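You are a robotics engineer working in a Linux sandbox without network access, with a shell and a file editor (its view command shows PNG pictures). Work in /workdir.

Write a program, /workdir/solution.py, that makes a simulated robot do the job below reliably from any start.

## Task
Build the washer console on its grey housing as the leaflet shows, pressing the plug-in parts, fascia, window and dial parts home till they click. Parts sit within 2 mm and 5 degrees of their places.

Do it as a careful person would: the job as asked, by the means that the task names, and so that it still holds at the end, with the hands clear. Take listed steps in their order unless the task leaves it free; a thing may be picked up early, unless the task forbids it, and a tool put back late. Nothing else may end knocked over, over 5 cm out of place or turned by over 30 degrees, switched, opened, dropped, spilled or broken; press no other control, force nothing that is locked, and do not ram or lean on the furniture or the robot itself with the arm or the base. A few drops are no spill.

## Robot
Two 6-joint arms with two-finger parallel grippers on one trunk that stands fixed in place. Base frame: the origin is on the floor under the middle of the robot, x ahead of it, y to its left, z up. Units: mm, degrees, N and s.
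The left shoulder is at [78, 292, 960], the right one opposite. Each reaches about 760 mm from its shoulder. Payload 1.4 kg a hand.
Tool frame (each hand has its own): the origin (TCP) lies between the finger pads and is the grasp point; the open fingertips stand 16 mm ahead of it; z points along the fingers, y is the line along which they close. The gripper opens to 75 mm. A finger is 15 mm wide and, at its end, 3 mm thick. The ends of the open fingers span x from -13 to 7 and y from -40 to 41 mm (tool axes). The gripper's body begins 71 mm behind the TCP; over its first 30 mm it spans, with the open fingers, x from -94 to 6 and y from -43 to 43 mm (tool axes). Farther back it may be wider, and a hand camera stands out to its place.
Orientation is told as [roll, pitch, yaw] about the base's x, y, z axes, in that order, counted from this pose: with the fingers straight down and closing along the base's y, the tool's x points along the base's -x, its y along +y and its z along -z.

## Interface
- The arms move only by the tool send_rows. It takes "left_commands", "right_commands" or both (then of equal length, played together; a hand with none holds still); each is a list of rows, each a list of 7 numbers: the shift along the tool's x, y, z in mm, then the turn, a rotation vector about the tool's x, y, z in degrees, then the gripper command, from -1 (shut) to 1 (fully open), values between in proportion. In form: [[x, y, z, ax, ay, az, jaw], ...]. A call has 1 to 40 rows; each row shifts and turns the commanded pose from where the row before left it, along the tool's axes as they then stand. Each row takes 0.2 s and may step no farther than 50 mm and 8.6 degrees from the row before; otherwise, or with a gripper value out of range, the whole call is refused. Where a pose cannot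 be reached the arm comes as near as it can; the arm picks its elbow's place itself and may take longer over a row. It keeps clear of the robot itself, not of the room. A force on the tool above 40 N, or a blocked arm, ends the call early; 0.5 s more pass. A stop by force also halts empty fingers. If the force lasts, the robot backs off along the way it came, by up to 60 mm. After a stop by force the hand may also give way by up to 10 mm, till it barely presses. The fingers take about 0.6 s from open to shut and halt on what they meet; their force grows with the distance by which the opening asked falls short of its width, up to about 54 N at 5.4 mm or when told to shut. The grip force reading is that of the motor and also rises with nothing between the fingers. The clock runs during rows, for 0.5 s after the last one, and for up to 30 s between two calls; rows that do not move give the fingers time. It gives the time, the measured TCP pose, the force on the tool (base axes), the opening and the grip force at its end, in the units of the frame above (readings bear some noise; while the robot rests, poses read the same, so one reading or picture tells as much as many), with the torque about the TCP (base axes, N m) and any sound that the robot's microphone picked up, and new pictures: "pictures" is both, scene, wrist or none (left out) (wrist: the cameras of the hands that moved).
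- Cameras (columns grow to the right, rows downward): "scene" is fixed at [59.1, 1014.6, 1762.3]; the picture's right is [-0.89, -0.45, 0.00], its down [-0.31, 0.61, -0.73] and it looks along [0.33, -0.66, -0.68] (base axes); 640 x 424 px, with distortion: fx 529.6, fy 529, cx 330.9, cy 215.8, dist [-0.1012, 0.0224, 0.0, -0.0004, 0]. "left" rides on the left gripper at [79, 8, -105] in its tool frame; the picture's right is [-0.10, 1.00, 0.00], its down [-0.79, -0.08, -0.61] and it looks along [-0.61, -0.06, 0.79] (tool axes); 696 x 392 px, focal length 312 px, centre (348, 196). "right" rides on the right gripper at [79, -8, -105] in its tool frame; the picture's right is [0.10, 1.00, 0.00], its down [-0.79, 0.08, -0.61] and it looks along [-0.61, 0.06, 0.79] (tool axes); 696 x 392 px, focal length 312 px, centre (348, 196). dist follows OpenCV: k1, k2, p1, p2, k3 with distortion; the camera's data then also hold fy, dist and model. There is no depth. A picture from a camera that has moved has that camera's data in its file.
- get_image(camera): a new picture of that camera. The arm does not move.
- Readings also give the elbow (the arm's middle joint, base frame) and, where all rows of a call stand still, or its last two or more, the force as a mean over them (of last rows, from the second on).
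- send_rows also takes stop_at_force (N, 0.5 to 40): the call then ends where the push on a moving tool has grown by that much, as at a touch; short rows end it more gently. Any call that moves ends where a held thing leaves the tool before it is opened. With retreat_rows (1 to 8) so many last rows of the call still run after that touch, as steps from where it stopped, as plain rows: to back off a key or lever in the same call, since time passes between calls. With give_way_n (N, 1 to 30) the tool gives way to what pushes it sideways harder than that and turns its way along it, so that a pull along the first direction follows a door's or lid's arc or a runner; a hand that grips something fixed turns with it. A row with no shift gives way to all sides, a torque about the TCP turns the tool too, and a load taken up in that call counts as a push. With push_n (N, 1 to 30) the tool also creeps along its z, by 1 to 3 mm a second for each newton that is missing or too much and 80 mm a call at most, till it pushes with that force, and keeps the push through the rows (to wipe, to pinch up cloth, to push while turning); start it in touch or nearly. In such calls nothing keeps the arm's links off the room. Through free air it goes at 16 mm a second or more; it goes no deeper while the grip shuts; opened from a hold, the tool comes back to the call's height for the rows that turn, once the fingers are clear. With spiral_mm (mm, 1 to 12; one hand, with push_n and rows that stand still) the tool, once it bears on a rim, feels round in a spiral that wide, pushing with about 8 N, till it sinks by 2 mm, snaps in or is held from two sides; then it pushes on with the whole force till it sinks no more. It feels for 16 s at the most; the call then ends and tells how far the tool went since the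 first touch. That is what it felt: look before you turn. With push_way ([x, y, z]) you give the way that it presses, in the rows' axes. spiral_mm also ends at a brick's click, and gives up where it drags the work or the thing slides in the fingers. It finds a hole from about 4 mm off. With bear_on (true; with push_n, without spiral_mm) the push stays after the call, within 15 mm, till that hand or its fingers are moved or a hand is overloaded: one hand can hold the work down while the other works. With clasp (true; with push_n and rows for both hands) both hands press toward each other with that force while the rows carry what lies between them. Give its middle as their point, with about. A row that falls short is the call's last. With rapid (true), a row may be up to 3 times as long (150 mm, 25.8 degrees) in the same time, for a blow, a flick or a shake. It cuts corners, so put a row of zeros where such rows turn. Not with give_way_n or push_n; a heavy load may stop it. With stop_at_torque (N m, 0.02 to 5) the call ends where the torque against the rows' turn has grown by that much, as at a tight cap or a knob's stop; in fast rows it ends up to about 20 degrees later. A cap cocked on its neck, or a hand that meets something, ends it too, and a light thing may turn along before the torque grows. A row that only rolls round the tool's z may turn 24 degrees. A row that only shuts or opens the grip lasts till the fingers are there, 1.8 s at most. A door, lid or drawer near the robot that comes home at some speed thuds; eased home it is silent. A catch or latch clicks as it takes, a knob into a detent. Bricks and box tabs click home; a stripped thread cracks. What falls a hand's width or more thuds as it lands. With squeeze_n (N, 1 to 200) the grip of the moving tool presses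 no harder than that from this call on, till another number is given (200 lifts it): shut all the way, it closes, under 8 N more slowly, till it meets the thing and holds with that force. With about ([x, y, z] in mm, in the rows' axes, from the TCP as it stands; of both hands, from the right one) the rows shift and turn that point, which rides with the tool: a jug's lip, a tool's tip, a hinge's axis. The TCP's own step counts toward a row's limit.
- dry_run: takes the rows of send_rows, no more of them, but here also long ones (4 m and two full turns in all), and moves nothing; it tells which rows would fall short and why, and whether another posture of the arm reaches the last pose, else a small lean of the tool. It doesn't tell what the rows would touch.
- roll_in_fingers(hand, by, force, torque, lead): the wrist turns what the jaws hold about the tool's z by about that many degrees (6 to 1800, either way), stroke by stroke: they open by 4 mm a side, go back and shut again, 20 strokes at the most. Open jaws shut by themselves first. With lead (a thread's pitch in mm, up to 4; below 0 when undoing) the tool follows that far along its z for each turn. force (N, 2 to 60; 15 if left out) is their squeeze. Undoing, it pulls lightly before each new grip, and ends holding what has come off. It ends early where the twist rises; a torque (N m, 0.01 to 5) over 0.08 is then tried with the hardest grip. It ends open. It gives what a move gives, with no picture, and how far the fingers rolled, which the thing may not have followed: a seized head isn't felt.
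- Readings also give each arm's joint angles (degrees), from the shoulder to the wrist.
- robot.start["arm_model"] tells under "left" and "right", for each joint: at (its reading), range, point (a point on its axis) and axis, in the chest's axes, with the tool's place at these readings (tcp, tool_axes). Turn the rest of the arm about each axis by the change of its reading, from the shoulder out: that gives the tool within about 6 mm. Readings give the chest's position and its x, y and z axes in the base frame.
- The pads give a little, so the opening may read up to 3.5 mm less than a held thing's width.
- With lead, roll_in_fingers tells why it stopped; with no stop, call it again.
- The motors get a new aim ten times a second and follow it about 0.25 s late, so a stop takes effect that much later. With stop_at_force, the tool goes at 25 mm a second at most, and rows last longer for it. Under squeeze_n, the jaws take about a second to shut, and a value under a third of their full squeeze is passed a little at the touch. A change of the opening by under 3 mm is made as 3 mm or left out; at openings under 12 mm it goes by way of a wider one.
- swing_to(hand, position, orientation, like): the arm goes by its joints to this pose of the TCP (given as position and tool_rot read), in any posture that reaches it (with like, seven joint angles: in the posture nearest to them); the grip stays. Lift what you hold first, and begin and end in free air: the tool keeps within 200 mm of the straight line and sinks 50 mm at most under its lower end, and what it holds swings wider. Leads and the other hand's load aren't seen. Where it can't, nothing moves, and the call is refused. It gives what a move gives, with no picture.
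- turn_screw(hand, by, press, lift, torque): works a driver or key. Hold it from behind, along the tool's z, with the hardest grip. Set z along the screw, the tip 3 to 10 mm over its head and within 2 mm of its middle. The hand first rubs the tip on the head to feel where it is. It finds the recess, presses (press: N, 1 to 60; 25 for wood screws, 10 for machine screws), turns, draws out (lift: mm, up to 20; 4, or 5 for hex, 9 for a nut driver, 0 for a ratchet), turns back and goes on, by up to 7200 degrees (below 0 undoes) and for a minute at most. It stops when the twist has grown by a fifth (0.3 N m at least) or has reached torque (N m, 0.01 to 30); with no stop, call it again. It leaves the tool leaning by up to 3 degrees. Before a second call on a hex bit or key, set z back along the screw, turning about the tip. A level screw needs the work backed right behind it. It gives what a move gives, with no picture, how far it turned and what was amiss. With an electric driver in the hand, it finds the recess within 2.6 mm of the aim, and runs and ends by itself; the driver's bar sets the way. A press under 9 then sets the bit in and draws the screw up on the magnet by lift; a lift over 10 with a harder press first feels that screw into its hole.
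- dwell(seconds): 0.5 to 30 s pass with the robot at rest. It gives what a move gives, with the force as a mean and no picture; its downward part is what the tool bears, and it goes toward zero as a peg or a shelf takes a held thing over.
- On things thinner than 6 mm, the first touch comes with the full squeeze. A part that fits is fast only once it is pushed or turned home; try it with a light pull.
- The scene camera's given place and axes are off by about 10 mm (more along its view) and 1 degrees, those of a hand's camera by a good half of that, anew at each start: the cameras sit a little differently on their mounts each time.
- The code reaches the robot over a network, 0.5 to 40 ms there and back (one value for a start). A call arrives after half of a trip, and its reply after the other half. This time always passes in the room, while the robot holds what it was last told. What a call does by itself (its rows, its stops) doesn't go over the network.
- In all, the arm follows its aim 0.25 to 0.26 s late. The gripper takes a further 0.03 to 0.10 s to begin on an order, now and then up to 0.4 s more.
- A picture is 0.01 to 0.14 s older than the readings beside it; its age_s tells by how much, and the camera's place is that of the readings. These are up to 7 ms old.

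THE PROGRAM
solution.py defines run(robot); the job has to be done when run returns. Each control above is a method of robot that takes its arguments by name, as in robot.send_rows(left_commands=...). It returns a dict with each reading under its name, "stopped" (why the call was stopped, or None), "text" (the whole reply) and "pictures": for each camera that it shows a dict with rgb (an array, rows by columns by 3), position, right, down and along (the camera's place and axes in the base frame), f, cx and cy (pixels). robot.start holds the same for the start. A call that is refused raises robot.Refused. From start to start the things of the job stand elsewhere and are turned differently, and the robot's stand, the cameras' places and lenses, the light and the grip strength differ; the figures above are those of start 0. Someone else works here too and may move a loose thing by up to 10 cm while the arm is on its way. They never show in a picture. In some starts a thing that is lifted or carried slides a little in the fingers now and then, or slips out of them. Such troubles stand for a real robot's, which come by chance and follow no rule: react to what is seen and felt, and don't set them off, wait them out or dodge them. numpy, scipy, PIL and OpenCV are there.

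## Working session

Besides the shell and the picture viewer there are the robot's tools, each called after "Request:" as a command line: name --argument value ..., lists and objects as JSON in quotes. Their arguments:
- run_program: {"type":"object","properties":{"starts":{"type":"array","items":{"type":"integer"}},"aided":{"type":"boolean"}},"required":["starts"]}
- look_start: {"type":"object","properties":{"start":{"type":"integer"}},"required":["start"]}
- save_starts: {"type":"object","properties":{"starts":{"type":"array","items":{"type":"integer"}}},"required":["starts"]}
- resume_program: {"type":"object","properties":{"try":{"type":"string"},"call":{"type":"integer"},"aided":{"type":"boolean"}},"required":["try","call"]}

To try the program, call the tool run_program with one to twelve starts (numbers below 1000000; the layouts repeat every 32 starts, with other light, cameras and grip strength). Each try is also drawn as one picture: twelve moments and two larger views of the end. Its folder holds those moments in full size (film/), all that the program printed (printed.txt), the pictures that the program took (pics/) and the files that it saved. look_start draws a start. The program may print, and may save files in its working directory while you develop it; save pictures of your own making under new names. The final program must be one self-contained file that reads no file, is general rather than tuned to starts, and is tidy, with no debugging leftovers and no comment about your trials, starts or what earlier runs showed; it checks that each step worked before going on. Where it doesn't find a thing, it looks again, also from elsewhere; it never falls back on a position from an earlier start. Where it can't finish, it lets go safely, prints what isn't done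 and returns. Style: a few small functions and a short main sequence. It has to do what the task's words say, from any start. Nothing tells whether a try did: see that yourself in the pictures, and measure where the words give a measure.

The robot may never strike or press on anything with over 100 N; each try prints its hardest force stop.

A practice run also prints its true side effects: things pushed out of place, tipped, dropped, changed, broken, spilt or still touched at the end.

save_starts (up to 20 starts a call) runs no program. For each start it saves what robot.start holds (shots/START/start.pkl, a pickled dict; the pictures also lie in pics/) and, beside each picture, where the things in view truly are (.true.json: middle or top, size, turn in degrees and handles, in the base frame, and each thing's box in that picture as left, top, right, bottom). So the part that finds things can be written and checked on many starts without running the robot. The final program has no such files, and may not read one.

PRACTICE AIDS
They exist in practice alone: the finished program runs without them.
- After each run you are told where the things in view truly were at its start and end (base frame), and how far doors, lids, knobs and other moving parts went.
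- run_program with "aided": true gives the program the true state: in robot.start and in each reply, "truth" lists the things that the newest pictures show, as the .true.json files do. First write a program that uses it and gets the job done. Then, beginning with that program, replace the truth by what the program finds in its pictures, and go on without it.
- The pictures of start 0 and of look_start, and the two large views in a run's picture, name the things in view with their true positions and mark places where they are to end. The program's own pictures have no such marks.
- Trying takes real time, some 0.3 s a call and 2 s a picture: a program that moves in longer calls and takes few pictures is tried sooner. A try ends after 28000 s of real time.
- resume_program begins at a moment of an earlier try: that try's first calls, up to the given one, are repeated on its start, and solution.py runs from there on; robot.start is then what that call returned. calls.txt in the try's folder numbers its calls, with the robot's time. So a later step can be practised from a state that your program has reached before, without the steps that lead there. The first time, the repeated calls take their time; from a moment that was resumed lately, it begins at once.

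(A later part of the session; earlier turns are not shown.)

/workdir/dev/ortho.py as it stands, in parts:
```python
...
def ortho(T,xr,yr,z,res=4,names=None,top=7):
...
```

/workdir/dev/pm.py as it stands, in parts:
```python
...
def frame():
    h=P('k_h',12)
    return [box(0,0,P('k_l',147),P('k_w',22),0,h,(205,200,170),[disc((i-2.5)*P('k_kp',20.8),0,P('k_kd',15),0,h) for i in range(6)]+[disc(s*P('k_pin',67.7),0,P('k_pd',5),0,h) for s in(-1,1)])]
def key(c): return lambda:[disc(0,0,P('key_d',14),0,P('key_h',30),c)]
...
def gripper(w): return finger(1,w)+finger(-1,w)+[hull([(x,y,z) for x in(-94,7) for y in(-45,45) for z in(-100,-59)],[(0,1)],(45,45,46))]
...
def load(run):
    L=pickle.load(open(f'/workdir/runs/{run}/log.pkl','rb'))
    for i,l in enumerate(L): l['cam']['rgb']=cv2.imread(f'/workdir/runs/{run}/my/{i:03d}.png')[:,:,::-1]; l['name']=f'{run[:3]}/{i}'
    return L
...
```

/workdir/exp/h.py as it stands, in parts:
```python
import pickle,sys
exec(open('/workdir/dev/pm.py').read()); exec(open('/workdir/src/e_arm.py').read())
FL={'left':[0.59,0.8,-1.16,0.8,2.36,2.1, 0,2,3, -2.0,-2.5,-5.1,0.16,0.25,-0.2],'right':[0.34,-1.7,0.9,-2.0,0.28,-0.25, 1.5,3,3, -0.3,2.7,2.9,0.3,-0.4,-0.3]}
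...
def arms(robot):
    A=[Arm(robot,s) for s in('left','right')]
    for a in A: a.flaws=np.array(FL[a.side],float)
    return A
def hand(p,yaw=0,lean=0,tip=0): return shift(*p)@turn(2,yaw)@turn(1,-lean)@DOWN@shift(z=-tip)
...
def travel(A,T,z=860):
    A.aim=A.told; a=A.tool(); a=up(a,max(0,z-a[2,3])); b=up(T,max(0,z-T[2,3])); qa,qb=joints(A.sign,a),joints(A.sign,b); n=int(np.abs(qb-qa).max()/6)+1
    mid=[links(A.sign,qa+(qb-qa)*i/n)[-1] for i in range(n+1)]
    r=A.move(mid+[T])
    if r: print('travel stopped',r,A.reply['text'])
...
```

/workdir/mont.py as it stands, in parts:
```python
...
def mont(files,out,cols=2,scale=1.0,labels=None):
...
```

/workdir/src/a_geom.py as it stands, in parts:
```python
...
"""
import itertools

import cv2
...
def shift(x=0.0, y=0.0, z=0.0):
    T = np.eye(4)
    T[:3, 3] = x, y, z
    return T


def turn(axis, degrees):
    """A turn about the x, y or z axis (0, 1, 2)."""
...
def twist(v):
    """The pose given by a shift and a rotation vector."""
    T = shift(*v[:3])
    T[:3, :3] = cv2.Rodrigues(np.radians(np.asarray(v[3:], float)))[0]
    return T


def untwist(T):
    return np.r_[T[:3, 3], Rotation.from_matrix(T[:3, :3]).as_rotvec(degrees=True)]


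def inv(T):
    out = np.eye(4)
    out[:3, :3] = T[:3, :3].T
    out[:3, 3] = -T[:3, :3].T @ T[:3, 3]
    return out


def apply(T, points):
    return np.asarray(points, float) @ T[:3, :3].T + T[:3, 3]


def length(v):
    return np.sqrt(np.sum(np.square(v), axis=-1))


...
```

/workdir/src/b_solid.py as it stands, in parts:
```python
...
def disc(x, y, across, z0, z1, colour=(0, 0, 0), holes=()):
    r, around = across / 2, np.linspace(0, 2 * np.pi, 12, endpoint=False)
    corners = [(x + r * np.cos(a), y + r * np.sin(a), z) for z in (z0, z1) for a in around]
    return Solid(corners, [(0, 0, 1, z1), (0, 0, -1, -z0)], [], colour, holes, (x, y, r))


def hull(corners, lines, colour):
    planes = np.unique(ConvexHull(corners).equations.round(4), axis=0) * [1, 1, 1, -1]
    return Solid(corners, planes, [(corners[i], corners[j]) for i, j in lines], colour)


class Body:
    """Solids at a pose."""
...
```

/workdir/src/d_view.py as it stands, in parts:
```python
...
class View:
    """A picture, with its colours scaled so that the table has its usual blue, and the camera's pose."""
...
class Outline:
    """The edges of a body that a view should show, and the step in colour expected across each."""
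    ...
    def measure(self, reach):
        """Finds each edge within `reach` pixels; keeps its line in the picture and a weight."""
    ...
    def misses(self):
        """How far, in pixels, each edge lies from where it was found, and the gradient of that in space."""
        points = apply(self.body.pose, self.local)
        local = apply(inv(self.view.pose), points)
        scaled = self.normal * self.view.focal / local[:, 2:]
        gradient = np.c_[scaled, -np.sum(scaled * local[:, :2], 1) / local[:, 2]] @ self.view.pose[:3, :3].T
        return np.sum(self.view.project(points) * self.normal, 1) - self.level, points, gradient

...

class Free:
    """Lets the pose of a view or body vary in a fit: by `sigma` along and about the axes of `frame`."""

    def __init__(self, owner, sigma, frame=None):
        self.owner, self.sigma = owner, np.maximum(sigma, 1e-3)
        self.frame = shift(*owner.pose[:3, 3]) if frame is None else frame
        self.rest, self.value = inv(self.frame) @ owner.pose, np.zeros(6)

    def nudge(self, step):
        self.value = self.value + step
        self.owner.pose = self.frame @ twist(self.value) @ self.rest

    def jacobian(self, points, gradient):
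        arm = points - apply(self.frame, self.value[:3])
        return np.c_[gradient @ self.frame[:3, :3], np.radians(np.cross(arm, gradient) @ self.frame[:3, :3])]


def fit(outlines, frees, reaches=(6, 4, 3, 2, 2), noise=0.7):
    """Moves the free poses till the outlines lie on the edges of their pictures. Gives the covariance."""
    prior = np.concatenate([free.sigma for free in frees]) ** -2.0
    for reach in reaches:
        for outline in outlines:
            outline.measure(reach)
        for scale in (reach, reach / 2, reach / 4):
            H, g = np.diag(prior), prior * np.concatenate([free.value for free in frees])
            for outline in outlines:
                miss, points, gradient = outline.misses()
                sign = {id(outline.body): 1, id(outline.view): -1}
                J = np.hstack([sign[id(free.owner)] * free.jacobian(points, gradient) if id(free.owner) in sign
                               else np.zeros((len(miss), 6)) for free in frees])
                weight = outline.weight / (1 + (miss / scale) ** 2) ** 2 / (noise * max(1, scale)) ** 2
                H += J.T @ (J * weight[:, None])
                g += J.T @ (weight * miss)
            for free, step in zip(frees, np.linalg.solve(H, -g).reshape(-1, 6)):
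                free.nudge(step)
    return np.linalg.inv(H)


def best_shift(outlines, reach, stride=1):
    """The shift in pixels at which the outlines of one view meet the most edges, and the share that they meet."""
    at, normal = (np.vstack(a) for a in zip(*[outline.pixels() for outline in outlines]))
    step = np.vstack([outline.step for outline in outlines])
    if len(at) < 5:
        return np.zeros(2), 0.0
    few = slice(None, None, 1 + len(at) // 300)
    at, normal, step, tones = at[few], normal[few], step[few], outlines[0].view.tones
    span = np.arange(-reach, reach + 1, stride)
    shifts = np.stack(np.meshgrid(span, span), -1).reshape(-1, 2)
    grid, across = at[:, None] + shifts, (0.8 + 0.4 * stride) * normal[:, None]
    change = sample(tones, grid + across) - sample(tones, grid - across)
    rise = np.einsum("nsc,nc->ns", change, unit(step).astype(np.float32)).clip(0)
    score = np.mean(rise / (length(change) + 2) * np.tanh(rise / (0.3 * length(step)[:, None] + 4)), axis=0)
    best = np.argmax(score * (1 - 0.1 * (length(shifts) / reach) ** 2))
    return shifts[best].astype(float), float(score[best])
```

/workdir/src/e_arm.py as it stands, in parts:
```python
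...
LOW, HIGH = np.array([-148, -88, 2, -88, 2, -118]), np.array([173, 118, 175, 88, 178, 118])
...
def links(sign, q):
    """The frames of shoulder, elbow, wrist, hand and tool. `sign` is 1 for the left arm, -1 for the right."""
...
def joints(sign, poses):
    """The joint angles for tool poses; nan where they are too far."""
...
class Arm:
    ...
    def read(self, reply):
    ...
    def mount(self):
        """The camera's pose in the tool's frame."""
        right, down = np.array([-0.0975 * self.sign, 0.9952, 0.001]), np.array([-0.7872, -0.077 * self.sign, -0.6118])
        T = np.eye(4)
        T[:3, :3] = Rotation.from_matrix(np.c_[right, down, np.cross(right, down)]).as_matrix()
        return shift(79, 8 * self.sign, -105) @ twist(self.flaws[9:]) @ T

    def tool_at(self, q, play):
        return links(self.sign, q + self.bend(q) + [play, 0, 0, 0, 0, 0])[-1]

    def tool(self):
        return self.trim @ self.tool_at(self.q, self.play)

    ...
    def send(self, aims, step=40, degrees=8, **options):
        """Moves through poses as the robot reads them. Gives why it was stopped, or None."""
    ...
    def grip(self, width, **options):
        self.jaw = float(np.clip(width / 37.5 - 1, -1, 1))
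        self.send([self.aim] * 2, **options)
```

```bash
cd /workdir; python3 - <<'EOF'
import pickle,numpy as np
np.set_printoptions(precision=2,suppress=True,linewidth=200)
L=pickle.load(open('runs/013_start1/log.pkl','rb'))
R=[l for l in L if l[0]=='ramp']; q0=R[0][1]
for j in range(6): print(j,' '.join('%.2f'%((l[1]-l[2])[j]*(1,1,-1,1,1,1)[j]) for l in R))
for t in dict.fromkeys(l[0] for l in L):
    if t not in('ramp','press'):
        E=np.array([l[2]-l[1] for l in L if l[0]==t]); X=np.array([l[6][:3,3]-l[5][:3,3] for l in L if l[0]==t]); print(t,E.mean(0),E.std(0),X.mean(0),X.std(0))
for l in L:
    if l[0]=='press': print(l[2]-l[1],l[3],l[4],l[6][:3,3]-l[5][:3,3],l[6][:3,3])
EOF
```

```text
0 -0.15 -0.02 0.03 0.02 0.11 0.20 0.10 0.19 0.19 0.09 0.24 0.25 0.27 0.04 -0.04 -0.13 -0.09 -0.06 -0.26 -0.23 -0.25 -0.40 -0.14 -0.17 -0.32 -0.17 -0.24 -0.10 -0.14 -0.09 -0.05 -0.15 -0.15 -0.00 0.11 0.11 0.22 0.08 0.16 0.17 0.20 0.18 0.20
1 0.22 0.35 0.36 0.07 0.27 0.35 0.19 0.28 0.38 0.20 0.31 0.32 0.07 -0.05 -0.26 -0.43 -0.17 -0.30 -0.39 -0.17 -0.36 -0.51 -0.41 -0.56 -0.39 -0.42 -0.24 -0.24 -0.30 -0.32 -0.16 -0.33 -0.33 -0.18 -0.03 0.17 0.19 0.40 0.59 0.33 0.53 0.34 0.49
2 -0.49 0.11 0.16 -0.23 -0.01 0.02 -0.04 -0.01 0.14 -0.00 0.19 0.16 -0.13 -0.23 -0.46 -0.62 0.13 0.10 -0.02 0.12 0.01 -0.14 -0.06 -0.21 0.02 -0.08 0.21 0.10 0.14 -0.05 0.26 0.05 0.05 0.20 0.33 0.37 0.37 0.56 0.87 0.39 0.60 0.22 0.38
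3 -0.62 -0.13 0.07 -0.43 -0.15 -0.04 -0.11 -0.04 0.24 0.02 0.25 0.21 0.01 -0.24 -0.40 -0.55 0.06 -0.01 -0.16 0.02 -0.14 -0.29 0.01 -0.15 0.05 -0.11 0.08 0.25 0.23 -0.12 0.07 -0.14 -0.14 0.01 0.13 0.26 0.27 0.43 0.79 0.27 0.44 0.01 0.19
4 -0.20 -0.00 0.13 0.02 0.18 0.32 0.16 0.38 0.23 0.36 0.52 0.53 0.37 0.30 0.14 0.00 0.04 -0.08 -0.34 -0.09 -0.36 -0.51 -0.08 -0.21 -0.30 -0.37 -0.57 -0.06 -0.28 -0.39 -0.17 -0.23 -0.23 -0.08 0.08 0.13 0.34 0.06 0.23 0.23 0.35 0.38 0.51
5 0.09 0.14 0.19 0.30 0.39 0.48 0.01 0.00 0.10 0.12 0.36 0.38 0.19 0.07 -0.11 -0.20 -0.28 -0.24 -0.44 -0.14 -0.26 -0.41 -0.37 -0.40 -0.17 -0.04 -0.21 -0.29 -0.34 -0.30 0.02 -0.17 -0.17 -0.02 0.20 0.19 0.30 0.36 0.44 0.08 0.12 0.22 0.24
plain [ 0.07  0.18 -0.16  0.15 -0.02  0.02] [0.16 0.31 0.26 0.22 0.22 0.22] [ 0.09 -0.58 -0.67] [1.07 1.03 2.36]
dith1.0_8_1 [ 0.06  0.11 -0.01  0.05 -0.06  0.08] [0.04 0.1  0.13 0.14 0.08 0.09] [-0.11 -0.78 -0.73] [0.43 0.38 0.27]
dith1.0_8_2 [ 0.08  0.12 -0.29  0.31 -0.01  0.04] [0.06 0.08 0.16 0.15 0.11 0.08] [ 0.35 -0.56  0.33] [0.51 0.3  0.4 ]
dith0.8_14_2 [ 0.07  0.11 -0.19  0.21 -0.06  0.02] [0.04 0.08 0.18 0.14 0.06 0.07] [ 0.23 -0.68 -0.04] [0.5  0.19 0.39]
dith1.2_16_1 [ 0.06  0.1  -0.14  0.2  -0.04  0.01] [0.07 0.14 0.18 0.18 0.04 0.1 ] [-0.01 -0.66 -0.16] [0.39 0.33 0.67]
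[-0.28 -0.22  0.04 -0.18 -0.19 -0.01] [-0.3  0.2 -0.2] [-0.04  0.01  0.02] [0.77 1.27 0.82] [331.5 419.3 762.9]
[-0.28 -0.1  -0.07 -0.01 -0.11 -0.02] [-0.4 -0.1  0.5] [ 0.03 -0.01  0.02] [0.37 1.37 0.62] [331.1 419.4 757.7]
[-0.32 -0.63 -0.2   0.56 -0.15 -0.06] [-0.8  0.1  3.5] [-0.03 -0.01  0.  ] [0.77 1.67 3.82] [331.5 419.7 755.9]
[-0.23 -1.45 -0.28  1.42 -0.06 -0.06] [-1.1 -1.   5.8] [0.01 0.01 0.01] [0.87 1.47 8.52] [331.6 419.5 755.6]
[-0.22 -2.14 -0.51  2.47 -0.11 -0.06] [-0.8 -0.8  9.3] [-0.01  0.04  0.02] [ 0.87  1.27 13.02] [331.6 419.3 755.1]
[-0.21 -2.73 -0.93  3.76  0.    0.06] [-0.9 -1.4 13.2] [0.01 0.01 0.02] [ 0.87  1.47 17.72] [331.6 419.5 754.8]
[-0.32 -3.51 -1.1   4.8   0.04 -0.05] [-1.1 -2.1 16.7] [ 0.02 -0.09 -0.01] [ 0.57  2.17 22.52] [331.3 420.2 754.6]
[-0.23 -1.87 -0.92  2.89  0.    0.04] [ 0.5 -0.2 10.8] [ 0.   -0.06 -0.02] [ 1.07  1.67 13.02] [331.8 419.7 755.1]
[-0.27 -0.34 -0.67  1.11  0.   -0.01] [1.  0.1 3.9] [0.02 0.   0.04] [0.87 1.87 3.92] [331.6 419.9 756. ]
[-0.33  0.41 -0.29 -0.11 -0.04 -0.07] [ 0.1  0.8 -0.8] [0.02 0.02 0.01] [ 0.47  1.97 -1.38] [331.2 420.  760.7]
[ 0.13 -1.79  1.61 -1.6  -0.38  0.02] [-0.3  0.8  0.2] [0.05 0.03 0.02] [ 3.24 -1.11 10.14] [557.7 517.7 773.8]
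[ 0.09 -1.67  1.42 -1.43 -0.39 -0.01] [-0.3  0.7  0.1] [ 0.03 -0.01  0.01] [ 3.24 -0.71  9.84] [557.7 518.1 768.5]
[ 0.08 -1.79  1.45 -1.34 -0.39 -0.03] [ 0.7 -0.3 -0.4] [ 0.01  0.01 -0.01] [ 3.14 -0.61 10.64] [557.6 518.2 764.3]
[ 0.07 -1.95  1.23 -1.06 -0.41 -0.03] [-0.4 -0.4  2.6] [ 0.02  0.03 -0.01] [ 3.94 -0.21 12.94] [558.4 518.6 761.6]
[ 0.06 -2.55  1.19 -0.41 -0.42 -0.04] [-1.2 -0.4  4.7] [-0.01  0.04 -0.01] [ 3.84 -0.11 17.64] [558.3 518.7 761.3]
[ 0.07 -3.18  1.21  0.18 -0.35  0.06] [-2.6 -2.3  5. ] [-0.02  0.04  0.03] [ 3.74 -0.21 22.34] [558.2 518.6 761. ]
[ 0.1  -3.77  1.17  0.82 -0.39 -0.  ] [-5.9 -2.2  6.7] [ 0.02  0.03 -0.02] [ 3.94 -0.51 26.94] [558.4 518.3 760.6]
[ 0.09 -2.56  1.2  -0.43 -0.4  -0.01] [-1.7 -1.3  3. ] [0.01 0.03 0.03] [ 3.94 -0.41 17.64] [558.4 518.4 761.3]
[ 0.05 -1.46  1.42 -1.84 -0.48  0.04] [1.3 0.  0.8] [0.01 0.01 0.06] [ 4.04 -0.21  8.64] [558.5 518.6 762.3]
[ 0.07 -0.99  1.58 -1.37 -0.4   0.08] [ 0.  -0.2 -1.6] [ 0.02 -0.01  0.04] [-0.06 -2.11  2.64] [554.4 516.7 766.3]
```

```bash
cd /workdir; cat >> exp/h.py <<'EOF'
RED=(190,70,65); BLUE=(70,110,190); KG=(135,138,140); KGR=(85,170,100)
def world1():
    FN=[board,housing,fascia,frame,key(RED),key(BLUE),key(KG),key(KG),key(KG),key(KGR),lring,buzzer,relay,relay,capac,display,rotor,knob,bezel,bcap,window,tray1,tray2]
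    return [Body(f(),T) for f,T in zip(FN,pickle.load(open('/workdir/dev/ob1.pkl','rb'))+pickle.load(open('/workdir/dev/ob2.pkl','rb')))]
def true_tool(A,B):
    v=View(A.robot.get_image(camera=A.side)['pictures'][A.side],A.tool()@A.mount()); v.riders=[Body(gripper(A.width),inv(A.mount()))]; fr=Free(v,np.array([3,3,3,1,1,1.]))
    for rs in((8,6,4),(3,2,2)):
        outs=[o for o in [Outline(v,b,[c for c in B if c is not b]) for b in B] if len(o.local)]; fit(outs,[fr],rs)
    return v.pose@inv(A.mount())
EOF
cat > solution.py <<'EOF'
exec(open('/workdir/exp/h.py').read())
import time
def run(robot):
    A,B=arms(robot); W=world1(); W=[W[i] for i in(0,1,2)]; t0=time.time()
    def J(q): return links(1,q)[-1]
    T=hand((420,30,800),-10,0,16); travel(A,T); q0=joints(1,A.aim)
    rng=np.random.default_rng(1)
    pats={'a':(np.array([.5,1,-1,.8,.6,.6]),8,1,0),'b':(np.array([1,1,-1,1,1,1.]),14,1,0),'c':(np.array([.6,.7,.7,.6,.6,.6]),14,1,.3),'d':(np.array([.55,.6,-.6,.6,.6,.6]),12,2,0),'e':(np.array([1,1.4,1.2,1,1,1]),30,1,0.2)}
    for name,(amp,n,hold,end) in pats.items():
      E=[];R=[]
      for k in range(8):
        q=q0+rng.normal(size=6)*.25
        A.send([J(q+amp*(1-i/n*(1-end))*(-1)**i) for i in range(n) for h in range(hold)]+[J(q)])
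        nominal=A.tool_at(q,0); E.append(true_tool(A,W)[:3,3]-nominal[:3,3]); R.append(A.tool_at(A.q,0)[:3,3]-nominal[:3,3])
      E,R=np.array(E),np.array(R); print(name,'true',E.mean(0),E.std(0),'read',R.mean(0),R.std(0),'true-read',(E-R).std(0),round(time.time()-t0))
    # stiffness: push the tray's side and the table
    A.grip(0); LOG=[]
    for T,ds in ((hand((330,420,742),0,0,16),[(0,0,-25),(6,0,-25),(-6,0,-25),(0,10,-25),(0,-10,-25)]),(hand((500,500,742),60,25,16),[(0,0,-25),(-5,0,-25),(0,-8,-25)]),(hand((300,480,742),100,-20,16),[(0,0,-25),(5,0,-25)])):
        travel(A,T,800); a=A.aim; q=joints(1,a); A.send([J(q+pats['a'][0]*(1-i/8)*(-1)**i) for i in range(9)]); a=A.aim=A.told
        for d in ds:
            A.send([shift(*d)@a]*8,step=5); LOG.append((joints(1,A.aim),A.q.copy(),np.array(A.reply['left_mean force']),np.array(A.reply['left_wrist_torque']),A.tool()))
        A.send([a])
    pickle.dump(LOG,open('log.pkl','wb')); print(time.time()-t0)
EOF
```

```text
(no output)
```

Request:
run_program --starts '[1]' --aided true

```text
start 1: the program ran to its end; ended at 235 s after 101 calls; force stops 0; side effects: none; picture: runs/014_start1/film.png
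truly, at the start (base frame, mm): console housing middle [410.0, 0.0, 749.0], turned -90.0 degrees; circuit board middle [315.0, 0.0, 763.0], turned -90.0 degrees; key frame middle [540.0, 266.0, 746.0], turned -105.0 degrees; red push key middle [243.0, -179.0, 755.0], turned 113.0 degrees; blue push key middle [218.0, -269.0, 755.0], turned -95.0 degrees; grey push key middle [586.0, 17.0, 755.0], turned -54.0 degrees; grey push key middle [207.0, 159.0, 755.0], turned 65.0 degrees; grey push key middle [255.0, 19.0, 755.0], turned -30.0 degrees; green push key middle [359.0, -21.0, 755.0], turned 96.0 degrees; light ring middle [534.0, -303.0, 751.0], turned 24.0 degrees; console fascia middle [490.0, -14.0, 756.0], turned -89.0 degrees; relay middle [611.0, 236.0, 747.0], turned -3.0 degrees; relay middle [321.0, 203.0, 747.0], turned -22.0 degrees; film capacitor middle [207.0, 57.0, 745.0], turned 56.0 degrees; buzzer middle [588.0, 78.0, 748.0], turned -117.0 degrees; time display middle [502.0, 404.0, 746.0], turned -48.0 degrees
truly, at the end (base frame, mm): console housing middle [410.0, 0.0, 749.0], turned -90.0 degrees; circuit board middle [315.0, 0.0, 763.0], turned -90.0 degrees; key frame middle [540.0, 266.0, 746.0], turned -105.0 degrees; red push key middle [243.0, -179.0, 755.0], turned 113.0 degrees; blue push key middle [218.0, -269.0, 755.0], turned -95.0 degrees; grey push key middle [586.0, 17.0, 755.0], turned -54.0 degrees; grey push key middle [207.0, 159.0, 755.0], turned 65.0 degrees; grey push key middle [255.0, 19.0, 755.0], turned -30.0 degrees; green push key middle [359.0, -21.0, 755.0], turned 96.0 degrees; light ring middle [534.0, -303.0, 751.0], turned 24.0 degrees; console fascia middle [490.0, -14.0, 756.0], turned -89.0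 degrees; relay middle [611.0, 236.0, 747.0], turned -3.0 degrees; relay middle [321.0, 203.0, 747.0], turned -22.0 degrees; film capacitor middle [207.0, 57.0, 745.0], turned 56.0 degrees; buzzer middle [588.0, 78.0, 748.0], turned -117.0 degrees; time display middle [502.0, 404.0, 746.0], turned -48.0 degrees
a true [-0.32  0.15 -0.93] [0.43 0.43 0.37] read [-0.2   0.38 -1.14] [0.57 0.38 0.3 ] true-read [0.22 0.18 0.1 ] 9
b true [ 0.11  0.24 -0.7 ] [0.74 0.24 1.04] read [ 0.21  0.45 -0.82] [0.88 0.51 1.04] true-read [0.33 0.44 0.17] 20
c true [-0.    0.4  -1.23] [0.49 0.52 1.13] read [-0.02  0.55 -1.56] [0.62 0.43 1.14] true-read [0.25 0.33 0.11] 31
d true [-0.39  0.26 -1.5 ] [0.48 0.44 0.78] read [-0.33  0.3  -1.77] [0.48 0.43 0.78] true-read [0.18 0.15 0.11] 45
e true [-1.14  0.92 -1.3 ] [0.69 0.43 1.11] read [-1.04  1.05 -1.53] [0.73 0.66 0.99] true-read [0.29 0.53 0.22] 62
74.64813876152039
```

```bash
cd /workdir; cat > /tmp/k.py <<'EOF'
exec(open('/workdir/exp/h.py').read())
L=pickle.load(open('runs/014_start1/log.pkl','rb')); X=[];Y=[]
for qc,q,F,M,T in L:
    T0=links(1,q)[-1]; J=np.array([np.r_[(links(1,q+np.eye(6)[i]*.01)[-1]-T0)[:3,3]/1000,np.radians(untwist(links(1,q+np.eye(6)[i]*.01)[-1]@inv(T0))[3:])] for i in range(6)])/np.radians(.01)
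    tau=J@np.r_[F,M]; print(q-qc,tau,F,apply(T,[0,0,16])); X.append(np.radians(q-qc)); Y.append(tau)
X,Y=np.array(X),np.array(Y); print((X*Y).sum(0)/(X*X).sum(0))
EOF
python3 /tmp/k.py
```

```text
[ 0.11 -3.19 -0.99  4.09  0.19  0.11] [ 0.11 -3.85 -1.27  0.96  0.05  0.03] [-1.63 -1.   15.04] [331.95 419.5  737.57]
[-0.03 -3.06 -0.86  4.94  0.42 -0.03] [ 0.01 -3.69 -1.12  1.03  0.09  0.08] [-1.73 -0.87 14.52] [332.12 419.97 737.7 ]
[ 0.44 -3.02 -1.57  3.74  0.42  0.56] [ 0.25 -4.4  -2.36  0.47  0.08  0.05] [ 1.08 -0.47 15.72] [331.59 419.9  737.57]
[ 0.73 -3.15 -0.87  4.6  -0.93  0.91] [ 0.78 -3.8  -1.24  0.97 -0.35  0.15] [-0.71 -3.12 14.74] [331.65 420.9  737.5 ]
[-0.36 -3.03 -1.25  3.7   1.8  -0.34] [-0.37 -4.64 -2.26  0.56  0.42 -0.04] [-0.45  1.12 16.64] [332.05 418.89 737.38]
[ 0.03 -2.78 -0.21  2.54  0.07 -0.09] [-0.01 -3.29 -0.8   0.53  0.11 -0.08] [-3.67 -1.63  9.07] [504.69 499.49 741.14]
[ 0.11 -2.51 -0.58  1.89  0.04 -0.11] [ 0.35 -3.71 -1.42  0.16  0.01 -0.03] [-2.06 -1.76  9.4 ] [504.17 500.3  741.17]
[-0.24 -2.61 -0.3   1.78  0.83 -0.8 ] [-0.22 -2.86 -0.73  0.4   0.19 -0.12] [-3.34 -0.91  7.78] [504.5  499.46 741.14]
[-0.7  -2.87 -0.89  4.4  -1.27 -0.38] [-0.84 -3.05 -0.99  0.92 -0.38 -0.07] [-2.45  1.64 11.06] [306.31 482.54 740.84]
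[-1.29 -2.59 -0.98  5.18 -1.2  -0.93] [-1.38 -3.27 -1.11  0.97 -0.2  -0.1 ] [-3.66  2.85 11.73] [306.57 482.5  740.77]
[60.88 72.74 85.44 11.01 14.32  7.87]
```

```bash
cd /workdir; cat > solution.py <<'EOF'
exec(open('/workdir/exp/h.py').read())
def run(robot):
    A,B=arms(robot); A.flaws[:]=0; B.flaws[:]=0
    def test(poses):
        rows=[];last=A.aim
        for p in poses: rows.append([*map(float,untwist(inv(last)@p)),1.0]); last=p
        return robot.dry_run(left_commands=rows)['text']
    for y,yaw in((0,-60),(100,-50),(300,0),(480,50),(600,60)):
        for z,lean in((760,0),(760,30),(860,0)):
            out=None
            for x in range(340,60,-10):
                T=hand((x,y,z),0,lean); q=joints(1,T)
                if np.isnan(q).any() or (q<LOW).any() or (q>HIGH).any(): out='limit'; break
                t=test([hand((360,y,z+20),0,lean),T])
                if 'every row' not in t: out=t[:150] if y==0 else ('body' if 'body' in t else t[:80]); break
            print(y,z,lean,x,out,'cam',apply(T,[87,8,-115]),'P',apply(T,[-44,0,-166]))
    # other arm
    print(B.told[:3,3])
    for y in range(-60,-260,-10):
        t=test([hand((364,y,953))])
        if 'every row' not in t: print(y,t[:200]); break
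    L=[]
    for a,T in((A,hand((400,330,1000),20,10)),(A,hand((420,100,1000),0,10)),(A,hand((330,480,1000),40,0)),(B,hand((420,-250,1000),0,10)),(B,hand((330,-480,1000),-40,0))):
        travel(a,T,950); r=robot.get_image(camera=a.side); L.append((a.side,r['pictures'][a.side],a.q,a.play))
    pickle.dump(L,open('log.pkl','wb'))
EOF
```

```text
(no output)
```

Request:
run_program --starts '[1]' --aided true

```text
start 1: the program ran to its end; ended at 16 s after 274 calls; force stops 0; side effects: none; picture: runs/015_start1/film.png
truly, at the start (base frame, mm): console housing middle [410.0, 0.0, 749.0], turned -90.0 degrees; circuit board middle [315.0, 0.0, 763.0], turned -90.0 degrees; key frame middle [540.0, 266.0, 746.0], turned -105.0 degrees; red push key middle [243.0, -179.0, 755.0], turned 113.0 degrees; blue push key middle [218.0, -269.0, 755.0], turned -95.0 degrees; grey push key middle [586.0, 17.0, 755.0], turned -54.0 degrees; grey push key middle [207.0, 159.0, 755.0], turned 65.0 degrees; grey push key middle [255.0, 19.0, 755.0], turned -30.0 degrees; green push key middle [359.0, -21.0, 755.0], turned 96.0 degrees; light ring middle [534.0, -303.0, 751.0], turned 24.0 degrees; console fascia middle [490.0, -14.0, 756.0], turned -89.0 degrees; relay middle [611.0, 236.0, 747.0], turned -3.0 degrees; relay middle [321.0, 203.0, 747.0], turned -22.0 degrees; film capacitor middle [207.0, 57.0, 745.0], turned 56.0 degrees; buzzer middle [588.0, 78.0, 748.0], turned -117.0 degrees; time display middle [502.0, 404.0, 746.0], turned -48.0 degrees
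truly, at the end (base frame, mm): console housing middle [410.0, 0.0, 749.0], turned -90.0 degrees; circuit board middle [315.0, 0.0, 763.0], turned -90.0 degrees; key frame middle [540.0, 266.0, 746.0], turned -105.0 degrees; red push key middle [243.0, -179.0, 755.0], turned 113.0 degrees; blue push key middle [218.0, -269.0, 755.0], turned -95.0 degrees; grey push key middle [586.0, 17.0, 755.0], turned -54.0 degrees; grey push key middle [207.0, 159.0, 755.0], turned 65.0 degrees; grey push key middle [255.0, 19.0, 755.0], turned -30.0 degrees; green push key middle [359.0, -21.0, 755.0], turned 96.0 degrees; light ring middle [534.0, -303.0, 751.0], turned 24.0 degrees; console fascia middle [490.0, -14.0, 756.0], turned -89.0 degrees; relay middle [611.0, 236.0, 747.0], turned -3.0 degrees; relay middle [321.0, 203.0, 747.0], turned -22.0 degrees; film capacitor middle [207.0, 57.0, 745.0], turned 56.0 degrees; buzzer middle [588.0, 78.0, 748.0], turned -117.0 degrees; time display middle [502.0, 404.0, 746.0], turned -48.0 degrees
0 760 0 160 left hand would fall short: row 2 (row 2: the arm would meet the robot's body; short by 13.0 mm and 0.0 degrees; no clear posture reaches the last pos cam [ 73.   8. 875.] P [204.   0. 926.]
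0 760 30 310 left hand would fall short: row 2 (row 2: the arm would meet the robot's body; short by 5.0 mm and 0.0 degrees; no clear posture reaches the last pose cam [177.16   8.   816.09] P [265.11   0.   925.76]
0 860 0 160 left hand would fall short: row 2 (row 2: the arm would meet the robot's body; short by 12.0 mm and 0.0 degrees; no clear posture reaches the last pos cam [ 73.   8. 975.] P [ 204.    0. 1026.]
100 760 0 160 body cam [ 73. 108. 875.] P [204. 100. 926.]
100 760 30 310 body cam [177.16 108.   816.09] P [265.11 100.   925.76]
100 860 0 160 body cam [ 73. 108. 975.] P [ 204.  100. 1026.]
300 760 0 200 body cam [113. 308. 875.] P [244. 300. 926.]
300 760 30 310 body cam [177.16 308.   816.09] P [265.11 300.   925.76]
300 860 0 220 body cam [133. 308. 975.] P [ 264.  300. 1026.]
480 760 0 160 body cam [ 73. 488. 875.] P [204. 480. 926.]
480 760 30 190 body cam [ 57.16 488.   816.09] P [145.11 480.   925.76]
480 860 0 70 None cam [-17. 488. 975.] P [ 114.  480. 1026.]
600 760 0 70 None cam [-17. 608. 875.] P [114. 600. 926.]
600 760 30 70 None cam [-62.84 608.   816.09] P [ 25.11 600.   925.76]
600 860 0 70 None cam [-17. 608. 975.] P [ 114.  600. 1026.]
[ 363.9 -236.5  953. ]
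-60 left hand would fall short: row 1 (row 1: joint 4 at its end (1 is at the shoulder); short by 49.0 mm and 0.0 degrees; no clear posture reaches the last pose from here; it does with the tool turned by
```

```bash
cd /workdir; cat > /tmp/k.py <<'EOF'
__name__='x'
exec(open('/workdir/dev/ortho.py').read())
ob=pickle.load(open('dev/ob2.pkl','rb'))
d=ortho(shift(502,404,740)@turn(2,-46)@shift(z=1)@turn(0,22),(-35,35),(-20,20),15,9.9,['007/13','007/16','007/15'],1)
Ls=pickle.load(open('runs/015_start1/log.pkl','rb'))
mont([l[1]['rgb'][:,:,::-1].copy() for l in Ls]+[d],'v/a.png',2,1)
EOF
python3 /tmp/k.py
```

```text
(no output)
```

View /workdir/v/a.png

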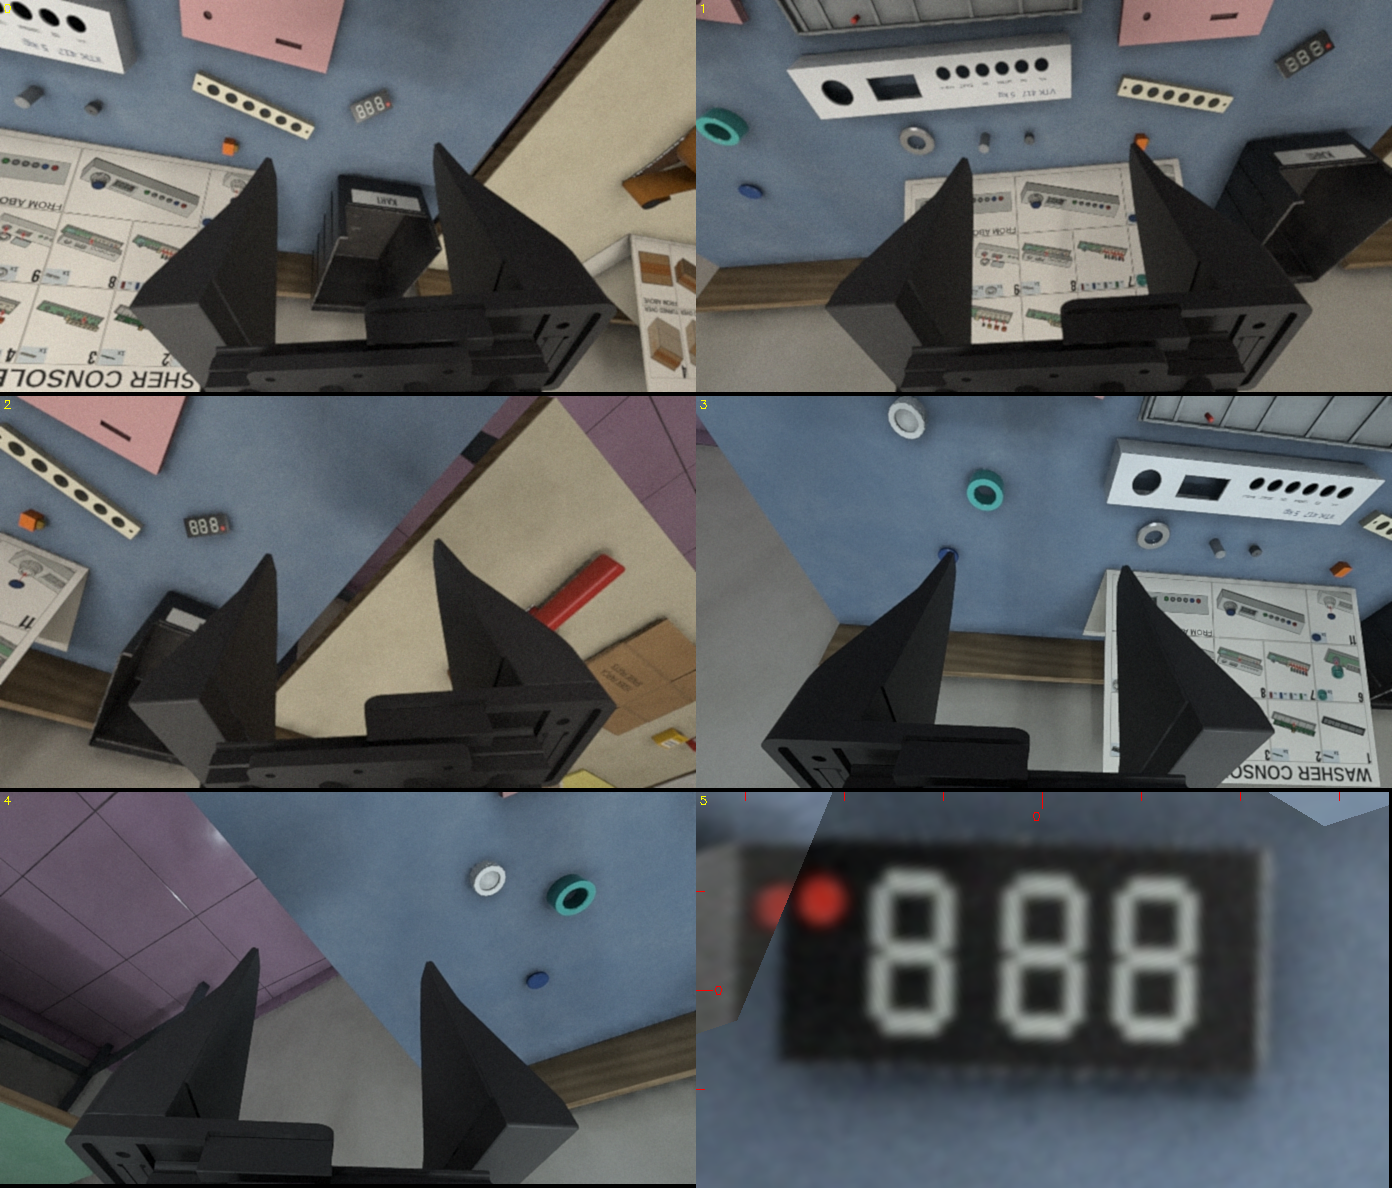

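```bash
cd /workdir; cp -r src dev/src0; sed -i 's#/workdir/src/#/workdir/dev/src0/#' dev/pm.py exp/h.py
cat > src/c_parts.py <<'EOF'


# ---------------------------------------------------------------- the things of the job
# Each is modelled as it stands when built in: x toward the dial, y away from the keys, z up from its foot.

BLUE_TOP = np.array([103.0, 120, 139])
BLACK, DARK, GREY, WHITE = (62, 62, 64), (85, 86, 88), (160, 164, 165), (222, 226, 230)
BRASS, PINK, GREEN, PURPLE = (190, 160, 75), (225, 175, 178), (72, 140, 92), (95, 72, 135)
KEY_COLOURS = {"red": (190, 70, 65), "blue": (70, 110, 190), "grey": (135, 138, 140), "green": (85, 170, 100)}
KEYS = [(-63.5 + 21 * (i - 2.5), -11.5) for i in range(6)]
ROUND = 24


class Kind:
    """A kind of thing.

    turns: in how many ways it can be turned about z and look the same
    rests: the tilts, about x and then y, in which it can lie
    grips: where the pads go (x, y, z), the width there, the closing line's heading and the fingers' depth
    entry: how far above its place it first meets what takes it
    loose: how far above its place it may be let go
    """

    def __init__(self, solids, colour, turns=1, rests=((0, 0),), grips=(), entry=0, loose=0):
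        self.solids, self.colour, self.turns, self.grips = solids, np.array(colour, float), turns, grips
        self.entry, self.loose = entry, loose
        corners = np.vstack([solid.corners for solid in solids])
        self.middle = (corners.min(0) + corners.max(0)) / 2
        self.radius, self.height = length(corners - self.middle).max(), corners[:, 2].max()
        tilts = [turn(1, y) @ turn(0, x) @ shift(*-self.middle) for x, y in rests]
        self.rests = [shift(z=-apply(tilt, corners)[:, 2].min()) @ tilt for tilt in tilts]


def socket(x, y, outside, inside, top):
    shape = box if len(outside) == 2 else disc
    return shape(x, y, *outside, 1.6, top, BLACK, [shape(x, y, *inside, 1.6, top)])


def tube(outside, inside, z0, z1, colour):
    return disc(0, 0, outside, z0, z1, colour, [disc(0, 0, inside, z0, z1)])


def board_solids():
    return ([box(0, 0, 281, 47, 0, 1.6, GREEN, [disc(79, 16, 5.4, 0, 1.6)])]
            + [disc(x, y, 8.7, 1.6, 3.4, DARK) for x, y in KEYS]
            + [disc(x, -11.5, 4.2, 1.6, 16.2, (200, 198, 185)) for x in (-131.5, 4.5)]
            + [socket(x, 12.2, (17, 11.7), (12, 6.5), 6.8) for x in (-118, -84)]
            + [socket(-52, 12.2, (18, 10), (13.2, 4.3), 6.8), socket(-25, 12.2, (13,), (6.9,), 6.8),
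               socket(46, 6, (31, 10), (27.5, 4.3), 13.6), socket(110, 0, (24.7,), (11.8,), 6.6),
               box(5, 12.4, 21.5, 18, 1.6, 21, (70, 100, 160)), box(5, 12.4, 13.6, 18.3, 1.6, 21.2, (215, 180, 85))])


def housing_solids():
    return ([box(0, 0, 294, 60, 0, 3.3, GREY), box(0, 0, 288.3, 54.3, 3.3, 11, GREY, [box(0, 0, 282, 48, 3.3, 11)]),
             disc(79, 16, 4.7, 3.3, 16, (200, 75, 65))]
            + [box(x, 0, 4.1, 48, 3.3, 7, GREY) for x in (-135, -85, -35, 20, 60, 110, 135)])


def fascia_solids():
    holes = [disc(x, y, 15.1, 29, 32.2) for x, y in KEYS]
    holes += [disc(110, 0, 31.4, 29, 32.2), box(46, 0, 51.6, 27.7, 29, 32.2), box(0, 0, 289, 55, 0, 29.01)]
    return [box(0, 0, 294.3, 60.2, 0, 32.2, WHITE, holes)]


def frame_solids():
    holes = [disc(x + 63.5, 0, 14.4, 0, 11.5) for x, _ in KEYS] + [disc(x, 0, 5, 0, 11.5) for x in (-68, 68)]
    return [box(0, 0, 147.2, 22.3, 0, 11.5, (205, 200, 170), holes)]


def display_solids():
    loops = [(x, y) for x in (-11.3, 1.8, 13.2) for y in (-3.7, 3.7)]
    return ([box(0, 0, 50, 23.6, 6, 15.6, BLACK), box(0, 6, 26, 3.6, 0, 6, BRASS),
             disc(-20.5, 6, 5, 15.6, 15.7, (210, 70, 60))]
            + [box(x, y, 8.6, 9.4, 15.6, 15.7, (170, 178, 172), [box(x, y, 4.8, 5.6, 15.65, 15.7)]) for x, y in loops])


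def plug_in(long, wide, plug, colour):
    solids = [box(0, 0, long, wide, 5.5, 19.6, colour), box(0, 0, *plug, 0, 5.5, BRASS)]
    grips = [(0, 0, 14.5, long, 0, 4), (0, 0, 13, long, 0, 2), (0, 0, 15.5, wide, 90, 4)]
    return Kind(solids, colour, 2, ((0, 0), (90, 0), (0, 90), (180, 0)), grips, entry=5.3)


def key(colour):
    solids = [disc(0, 0, 13.8, 0, 27.8, colour), disc(0, 0, 8, 27.8, 29, colour)]
    return Kind(solids, colour, ROUND, ((0, 0), (90, 0)), [(0, 0, 24, 14, 0, 4), (0, 0, 22, 14, 0, 2)], 10, 3)


def wedge(wide, deep, high, colour):
    corners = [(x, y, z) for x in (-wide / 2, wide / 2) for y, z in ((0, 0), (deep / 2, high), (deep, 0))]
    return hull(corners, [(0, 3), (0, 1), (3, 4), (1, 4)], colour)


KINDS = {
    "housing": Kind(housing_solids(), GREY),
    "board": Kind(board_solids(), GREEN, grips=[(5, 12.4, 15, 21.5, 0, 7), (5, 12.4, 15, 18, 90, 7)], entry=11),
    "key frame": Kind(frame_solids(), (205, 200, 170), 2, ((0, 0), (90, 0)), [(0, 0, 8, 22, 90, 4)], 15),
    "relay": plug_in(19, 14.4, (11, 5.5), (215, 110, 55)),
    "capacitor": plug_in(18, 10.4, (12, 3.6), (205, 180, 65)),
    "buzzer": Kind([disc(0, 0, 13.8, 5.5, 15.3, DARK), disc(0, 0, 6.6, 0, 5.5, BRASS)], DARK, ROUND,
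                   ((0, 0), (90, 0), (180, 0)), [(0, 0, 11.5, 14, 0, 4), (0, 0, 11.5, 14, 0, 2)], 5.3),
    "display": Kind(display_solids(), BLACK, 1, ((22, 0), (-55, 0), (90, 0), (-90, 0), (180, 0)),
                    [(0, 0, 12, 50, 0, 4), (0, 0, 12, 50, 0, 2), (0, 0, 12, 24, 90, 4)], 6),
    "rotor": Kind([disc(0, 0, across, z0, z1, PURPLE) for across, z0, z1 in
                   ((25, 5.5, 16.8), (11, 0, 5.5), (14, 16.8, 33.5), (9, 33.5, 43))], PURPLE, ROUND,
                  ((0, 0), (38, 0), (108, 0)), [(0, 0, 27, 14, 0, 5), (0, 0, 27, 14, 0, 2), (0, 0, 12, 25, 0, 4)], 5.3),
    "light ring": Kind([tube(41, 25.6, 0, 21.6, (70, 170, 160))], (70, 170, 160), ROUND, ((0, 0), (90, 0)),
                       [(0, 0, 16, 41, 0, 6)], 17),
    "fascia": Kind(fascia_solids(), WHITE, grips=[(0, 0, 21, 60, 90, 9)], entry=8.5),
    "window": Kind([box(0, 0, 58, 34, 3, 6.5, (150, 120, 125)), box(0, 0, 51, 26.6, 0, 3, BLACK)], DARK, 2,
                   grips=[(0, 0, 5.5, 34, 90, 1), (0, 0, 5.5, 58, 0, 1)], entry=3, loose=1),
    "bezel": Kind([tube(44, 24.5, 5.3, 9.4, (185, 185, 182)), tube(30, 24.5, 0, 5.3, DARK)], (185, 185, 182), ROUND,
                  grips=[(0, 0, 7.5, 45, 0, 2)], entry=5, loose=2),
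    "knob": Kind([disc(0, 0, 33.6, 0, 18, (200, 203, 203), [disc(0, 0, 22, 14, 18)])], (200, 203, 203), ROUND,
                 ((0, 0), (90, 0), (180, 0)), [(0, 0, 12, 34, 0, 5)], 10),
    "cap": Kind([disc(0, 0, 29, 3.8, 7.8, (60, 85, 160)), disc(0, 0, 21, 0, 3.8, (60, 85, 160))], (60, 85, 160), ROUND,
                grips=[(0, 0, 6, 29, 0, 2)], entry=4, loose=2),
    **{name + " key": key(colour) for name, colour in KEY_COLOURS.items()},
    "plug tray": Kind([box(0, 0, 150, 104, 0, 12.2, PINK, [
        box(-50, -30, 12.2, 7.1, 4, 12.2), box(0, -30, 12.2, 7.1, 4, 12.2), box(50, -30, 13.3, 5.1, 4, 12.2),
        box(-30, 31, 27.5, 5.5, 4, 12.2), disc(50, 25, 8, 4, 12.2)])], PINK),
    "dial tray": Kind([box(0, 0, 156, 116, 0, 12.2, PINK, [
        disc(-40, 30, 32.8, 4, 12.2), disc(-40, -33, 13.1, 4, 12.2), disc(40, -33, 22.8, 4, 12.2)])], PINK),
    "leaflet": Kind([wedge(460, 240, 330, WHITE)], WHITE),
    "bin": Kind([box(0, 0, 160, 240, 0, 140, BLACK)], BLACK),
}

# The leaflet's steps: the part, what takes it, its place there, and where it is pressed till it clicks.
STEPS = [
    ("board", "housing", (0, 0, 7), []),
    ("key frame", "board", (-63.5, -11.5, 1.6), []),
    ("relay", "board", (-118, 12.2, 1.5), [(0, 0)]),
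    ("relay", "board", (-84, 12.2, 1.5), [(0, 0)]),
    ("capacitor", "board", (-52, 12.2, 1.5), [(0, 0)]),
    ("buzzer", "board", (-25, 12.2, 1.5), [(0, 0)]),
    ("display", "board", (46, 0, 7.6), [(0, 6)]),
    ("rotor", "board", (110, 0, 1.5), [(0, 0)]),
    ("light ring", "board", (110, 0, 1.6), []),
    *[(colour + " key", "key frame", (x + 63.5, 0, 2), [])
      for colour, (x, _) in zip(("red", "blue", "grey", "grey", "grey", "green"), KEYS)],
    ("fascia", "housing", (0, 0, 3.3), [(0, 0)]),
    ("window", "fascia", (46, 0, 29.2), [(0, 0)]),
    ("bezel", "fascia", (110, 0, 27), [(0, 17)]),
    ("knob", "rotor", (0, 0, 33.5), [(0, 0)]),
    ("cap", "knob", (0, 0, 14), [(0, 0)]),
]


class Thing(Body):
    """A thing on the table or in a hand. `host` is what it has been built onto."""

    def __init__(self, name, pose):
        self.name, self.kind, self.host = name, KINDS[name], None
        super().__init__(self.kind.solids, pose)

    def middle(self):
        return apply(self.pose, self.kind.middle)


# ---------------------------------------------------------------- the gripper, in the tool's frame

FINGER = np.array([(16, -4, 2.9), (-10.7, -26, 7.6), (-53, -54, 25)])  # along it: z, rear edge's x, thickness
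PALM = [box(-43.5, 0, 101, 90, -110, -53, BLACK), box(-44, 0, 70, 70, -200, -110, BLACK),
        box(83, 0, 24, 44, -134, -108, BLACK), box(40, 0, 70, 36, -150, -120, BLACK)]


def finger_solids(width):
    solids = []
    for side, piece in itertools.product((-1, 1), (0, 1)):
        corners = [(x, side * (width / 2 + y), z) for z, rear, thick in FINGER[piece:piece + 2]
                   for x, y in ((6, 0), (6, thick), (rear, thick / 2), (rear, 0))]
        solids.append(hull(corners, [(1, 5), (3, 7), (0, 4)] + [(0, 1), (0, 3)] * (piece == 0), (45, 45, 46)))
    return solids


def finger_points(width, levels, spacing):
    points = []
    for z in levels:
        rear, thick = (np.interp(-z, -FINGER[:, 0], FINGER[:, i]) for i in (1, 2))
        points += [(x, side * (width / 2 + y), z) for side in (-1, 1)
                   for x in np.linspace(rear, 6, int((6 - rear) / spacing) + 2)
                   for y in np.linspace(0, thick, int(thick / spacing / 1.5) + 2)]
    return np.array(points)


def skin(solids, spacing):
    """Points on the boxes around the solids."""
    points = []
    for solid in solids:
        low, high = solid.corners.min(0), solid.corners.max(0)
        lines = [np.linspace(a, b, int((b - a) / spacing) + 2) for a, b in zip(low, high)]
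        grid = np.stack(np.meshgrid(*lines), -1).reshape(-1, 3)
        points.append(grid[((grid == low) | (grid == high)).any(1)])
    return np.vstack(points)


@functools.cache
def hand_points(width):
    """Close points on the fingers' ends, and sparse ones on the rest of the hand."""
    return (finger_points(width, np.arange(16, -15, -3), 3),
            np.vstack([finger_points(width, np.linspace(-20, -53, 4), 12), skin(PALM[::2], 16), skin(PALM[1::2], 25)]))
EOF
python3 - <<'EOF'
s=open('src/a_geom.py').read().replace("import itertools\n","import functools\nimport itertools\n"); open('src/a_geom.py','w').write(s)
s=open('src/d_view.py').read()
a=s.index('class Free:'); b=s.index('def best_shift')
s=s[:a]+'''class Free:
    """Lets views or bodies move together in a fit, by about `sigma` along and about the axes of `frame`."""

    def __init__(self, owners, sigma, frame):
        self.owners, self.sigma, self.frame = owners, np.maximum(sigma, 1e-3), frame
        self.value = np.zeros(6)

    def nudge(self, step):
        self.value = self.value + step
        move = self.frame @ twist(step) @ inv(self.frame)
        for owner in self.owners:
            owner.pose = move @ owner.pose

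    def motions(self):
        """How each owner shifts and turns about the base's axes for a unit step of each value."""
        R, M = self.frame[:3, :3], np.zeros((6, 6))
        M[:3, :3], M[3:, 3:], M[:3, 3:] = R, R, np.radians(np.cross(self.frame[:3, 3], R.T).T)
        return {owner: M for owner in self.owners}


def fit(outlines, frees, reaches=(6, 4, 3, 2, 2), noise=0.7):
    """Moves what is free till the outlines lie on the edges of their pictures. Gives the covariance."""
    prior = np.concatenate([free.sigma for free in frees]) ** -2.0
    ends = np.cumsum([0] + [len(free.sigma) for free in frees])
    for reach in reaches:
        motion = collections.defaultdict(lambda: np.zeros((6, len(prior))))
        for free, first, last in zip(frees, ends, ends[1:]):
            for owner, M in free.motions().items():
                motion[owner][:, first:last] = M
        for outline in outlines:
            outline.measure(reach)
        for scale in (reach, reach / 2, reach / 4):
            H, g = np.diag(prior), prior * np.concatenate([free.value for free in frees])
            for outline in outlines:
                miss, points, gradient = outline.misses()
                J, M = np.c_[gradient, np.radians(np.cross(points, gradient))], motion[outline.body] - motion[outline.view]
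                weight = outline.weight / (1 + (miss / scale) ** 2) ** 2 / (noise * max(1, scale)) ** 2
                H += M.T @ (J.T @ (J * weight[:, None])) @ M
                g += M.T @ (J.T @ (weight * miss))
            for free, step in zip(frees, np.split(np.linalg.solve(H, -g), ends[1:-1])):
                free.nudge(step)
    return np.linalg.inv(H)


'''+s[b:]
open('src/d_view.py','w').write(s)
s=open('src/a_geom.py').read().replace("import functools\n","import collections\nimport functools\n"); open('src/a_geom.py','w').write(s)
EOF
```

```text
(no output)
```

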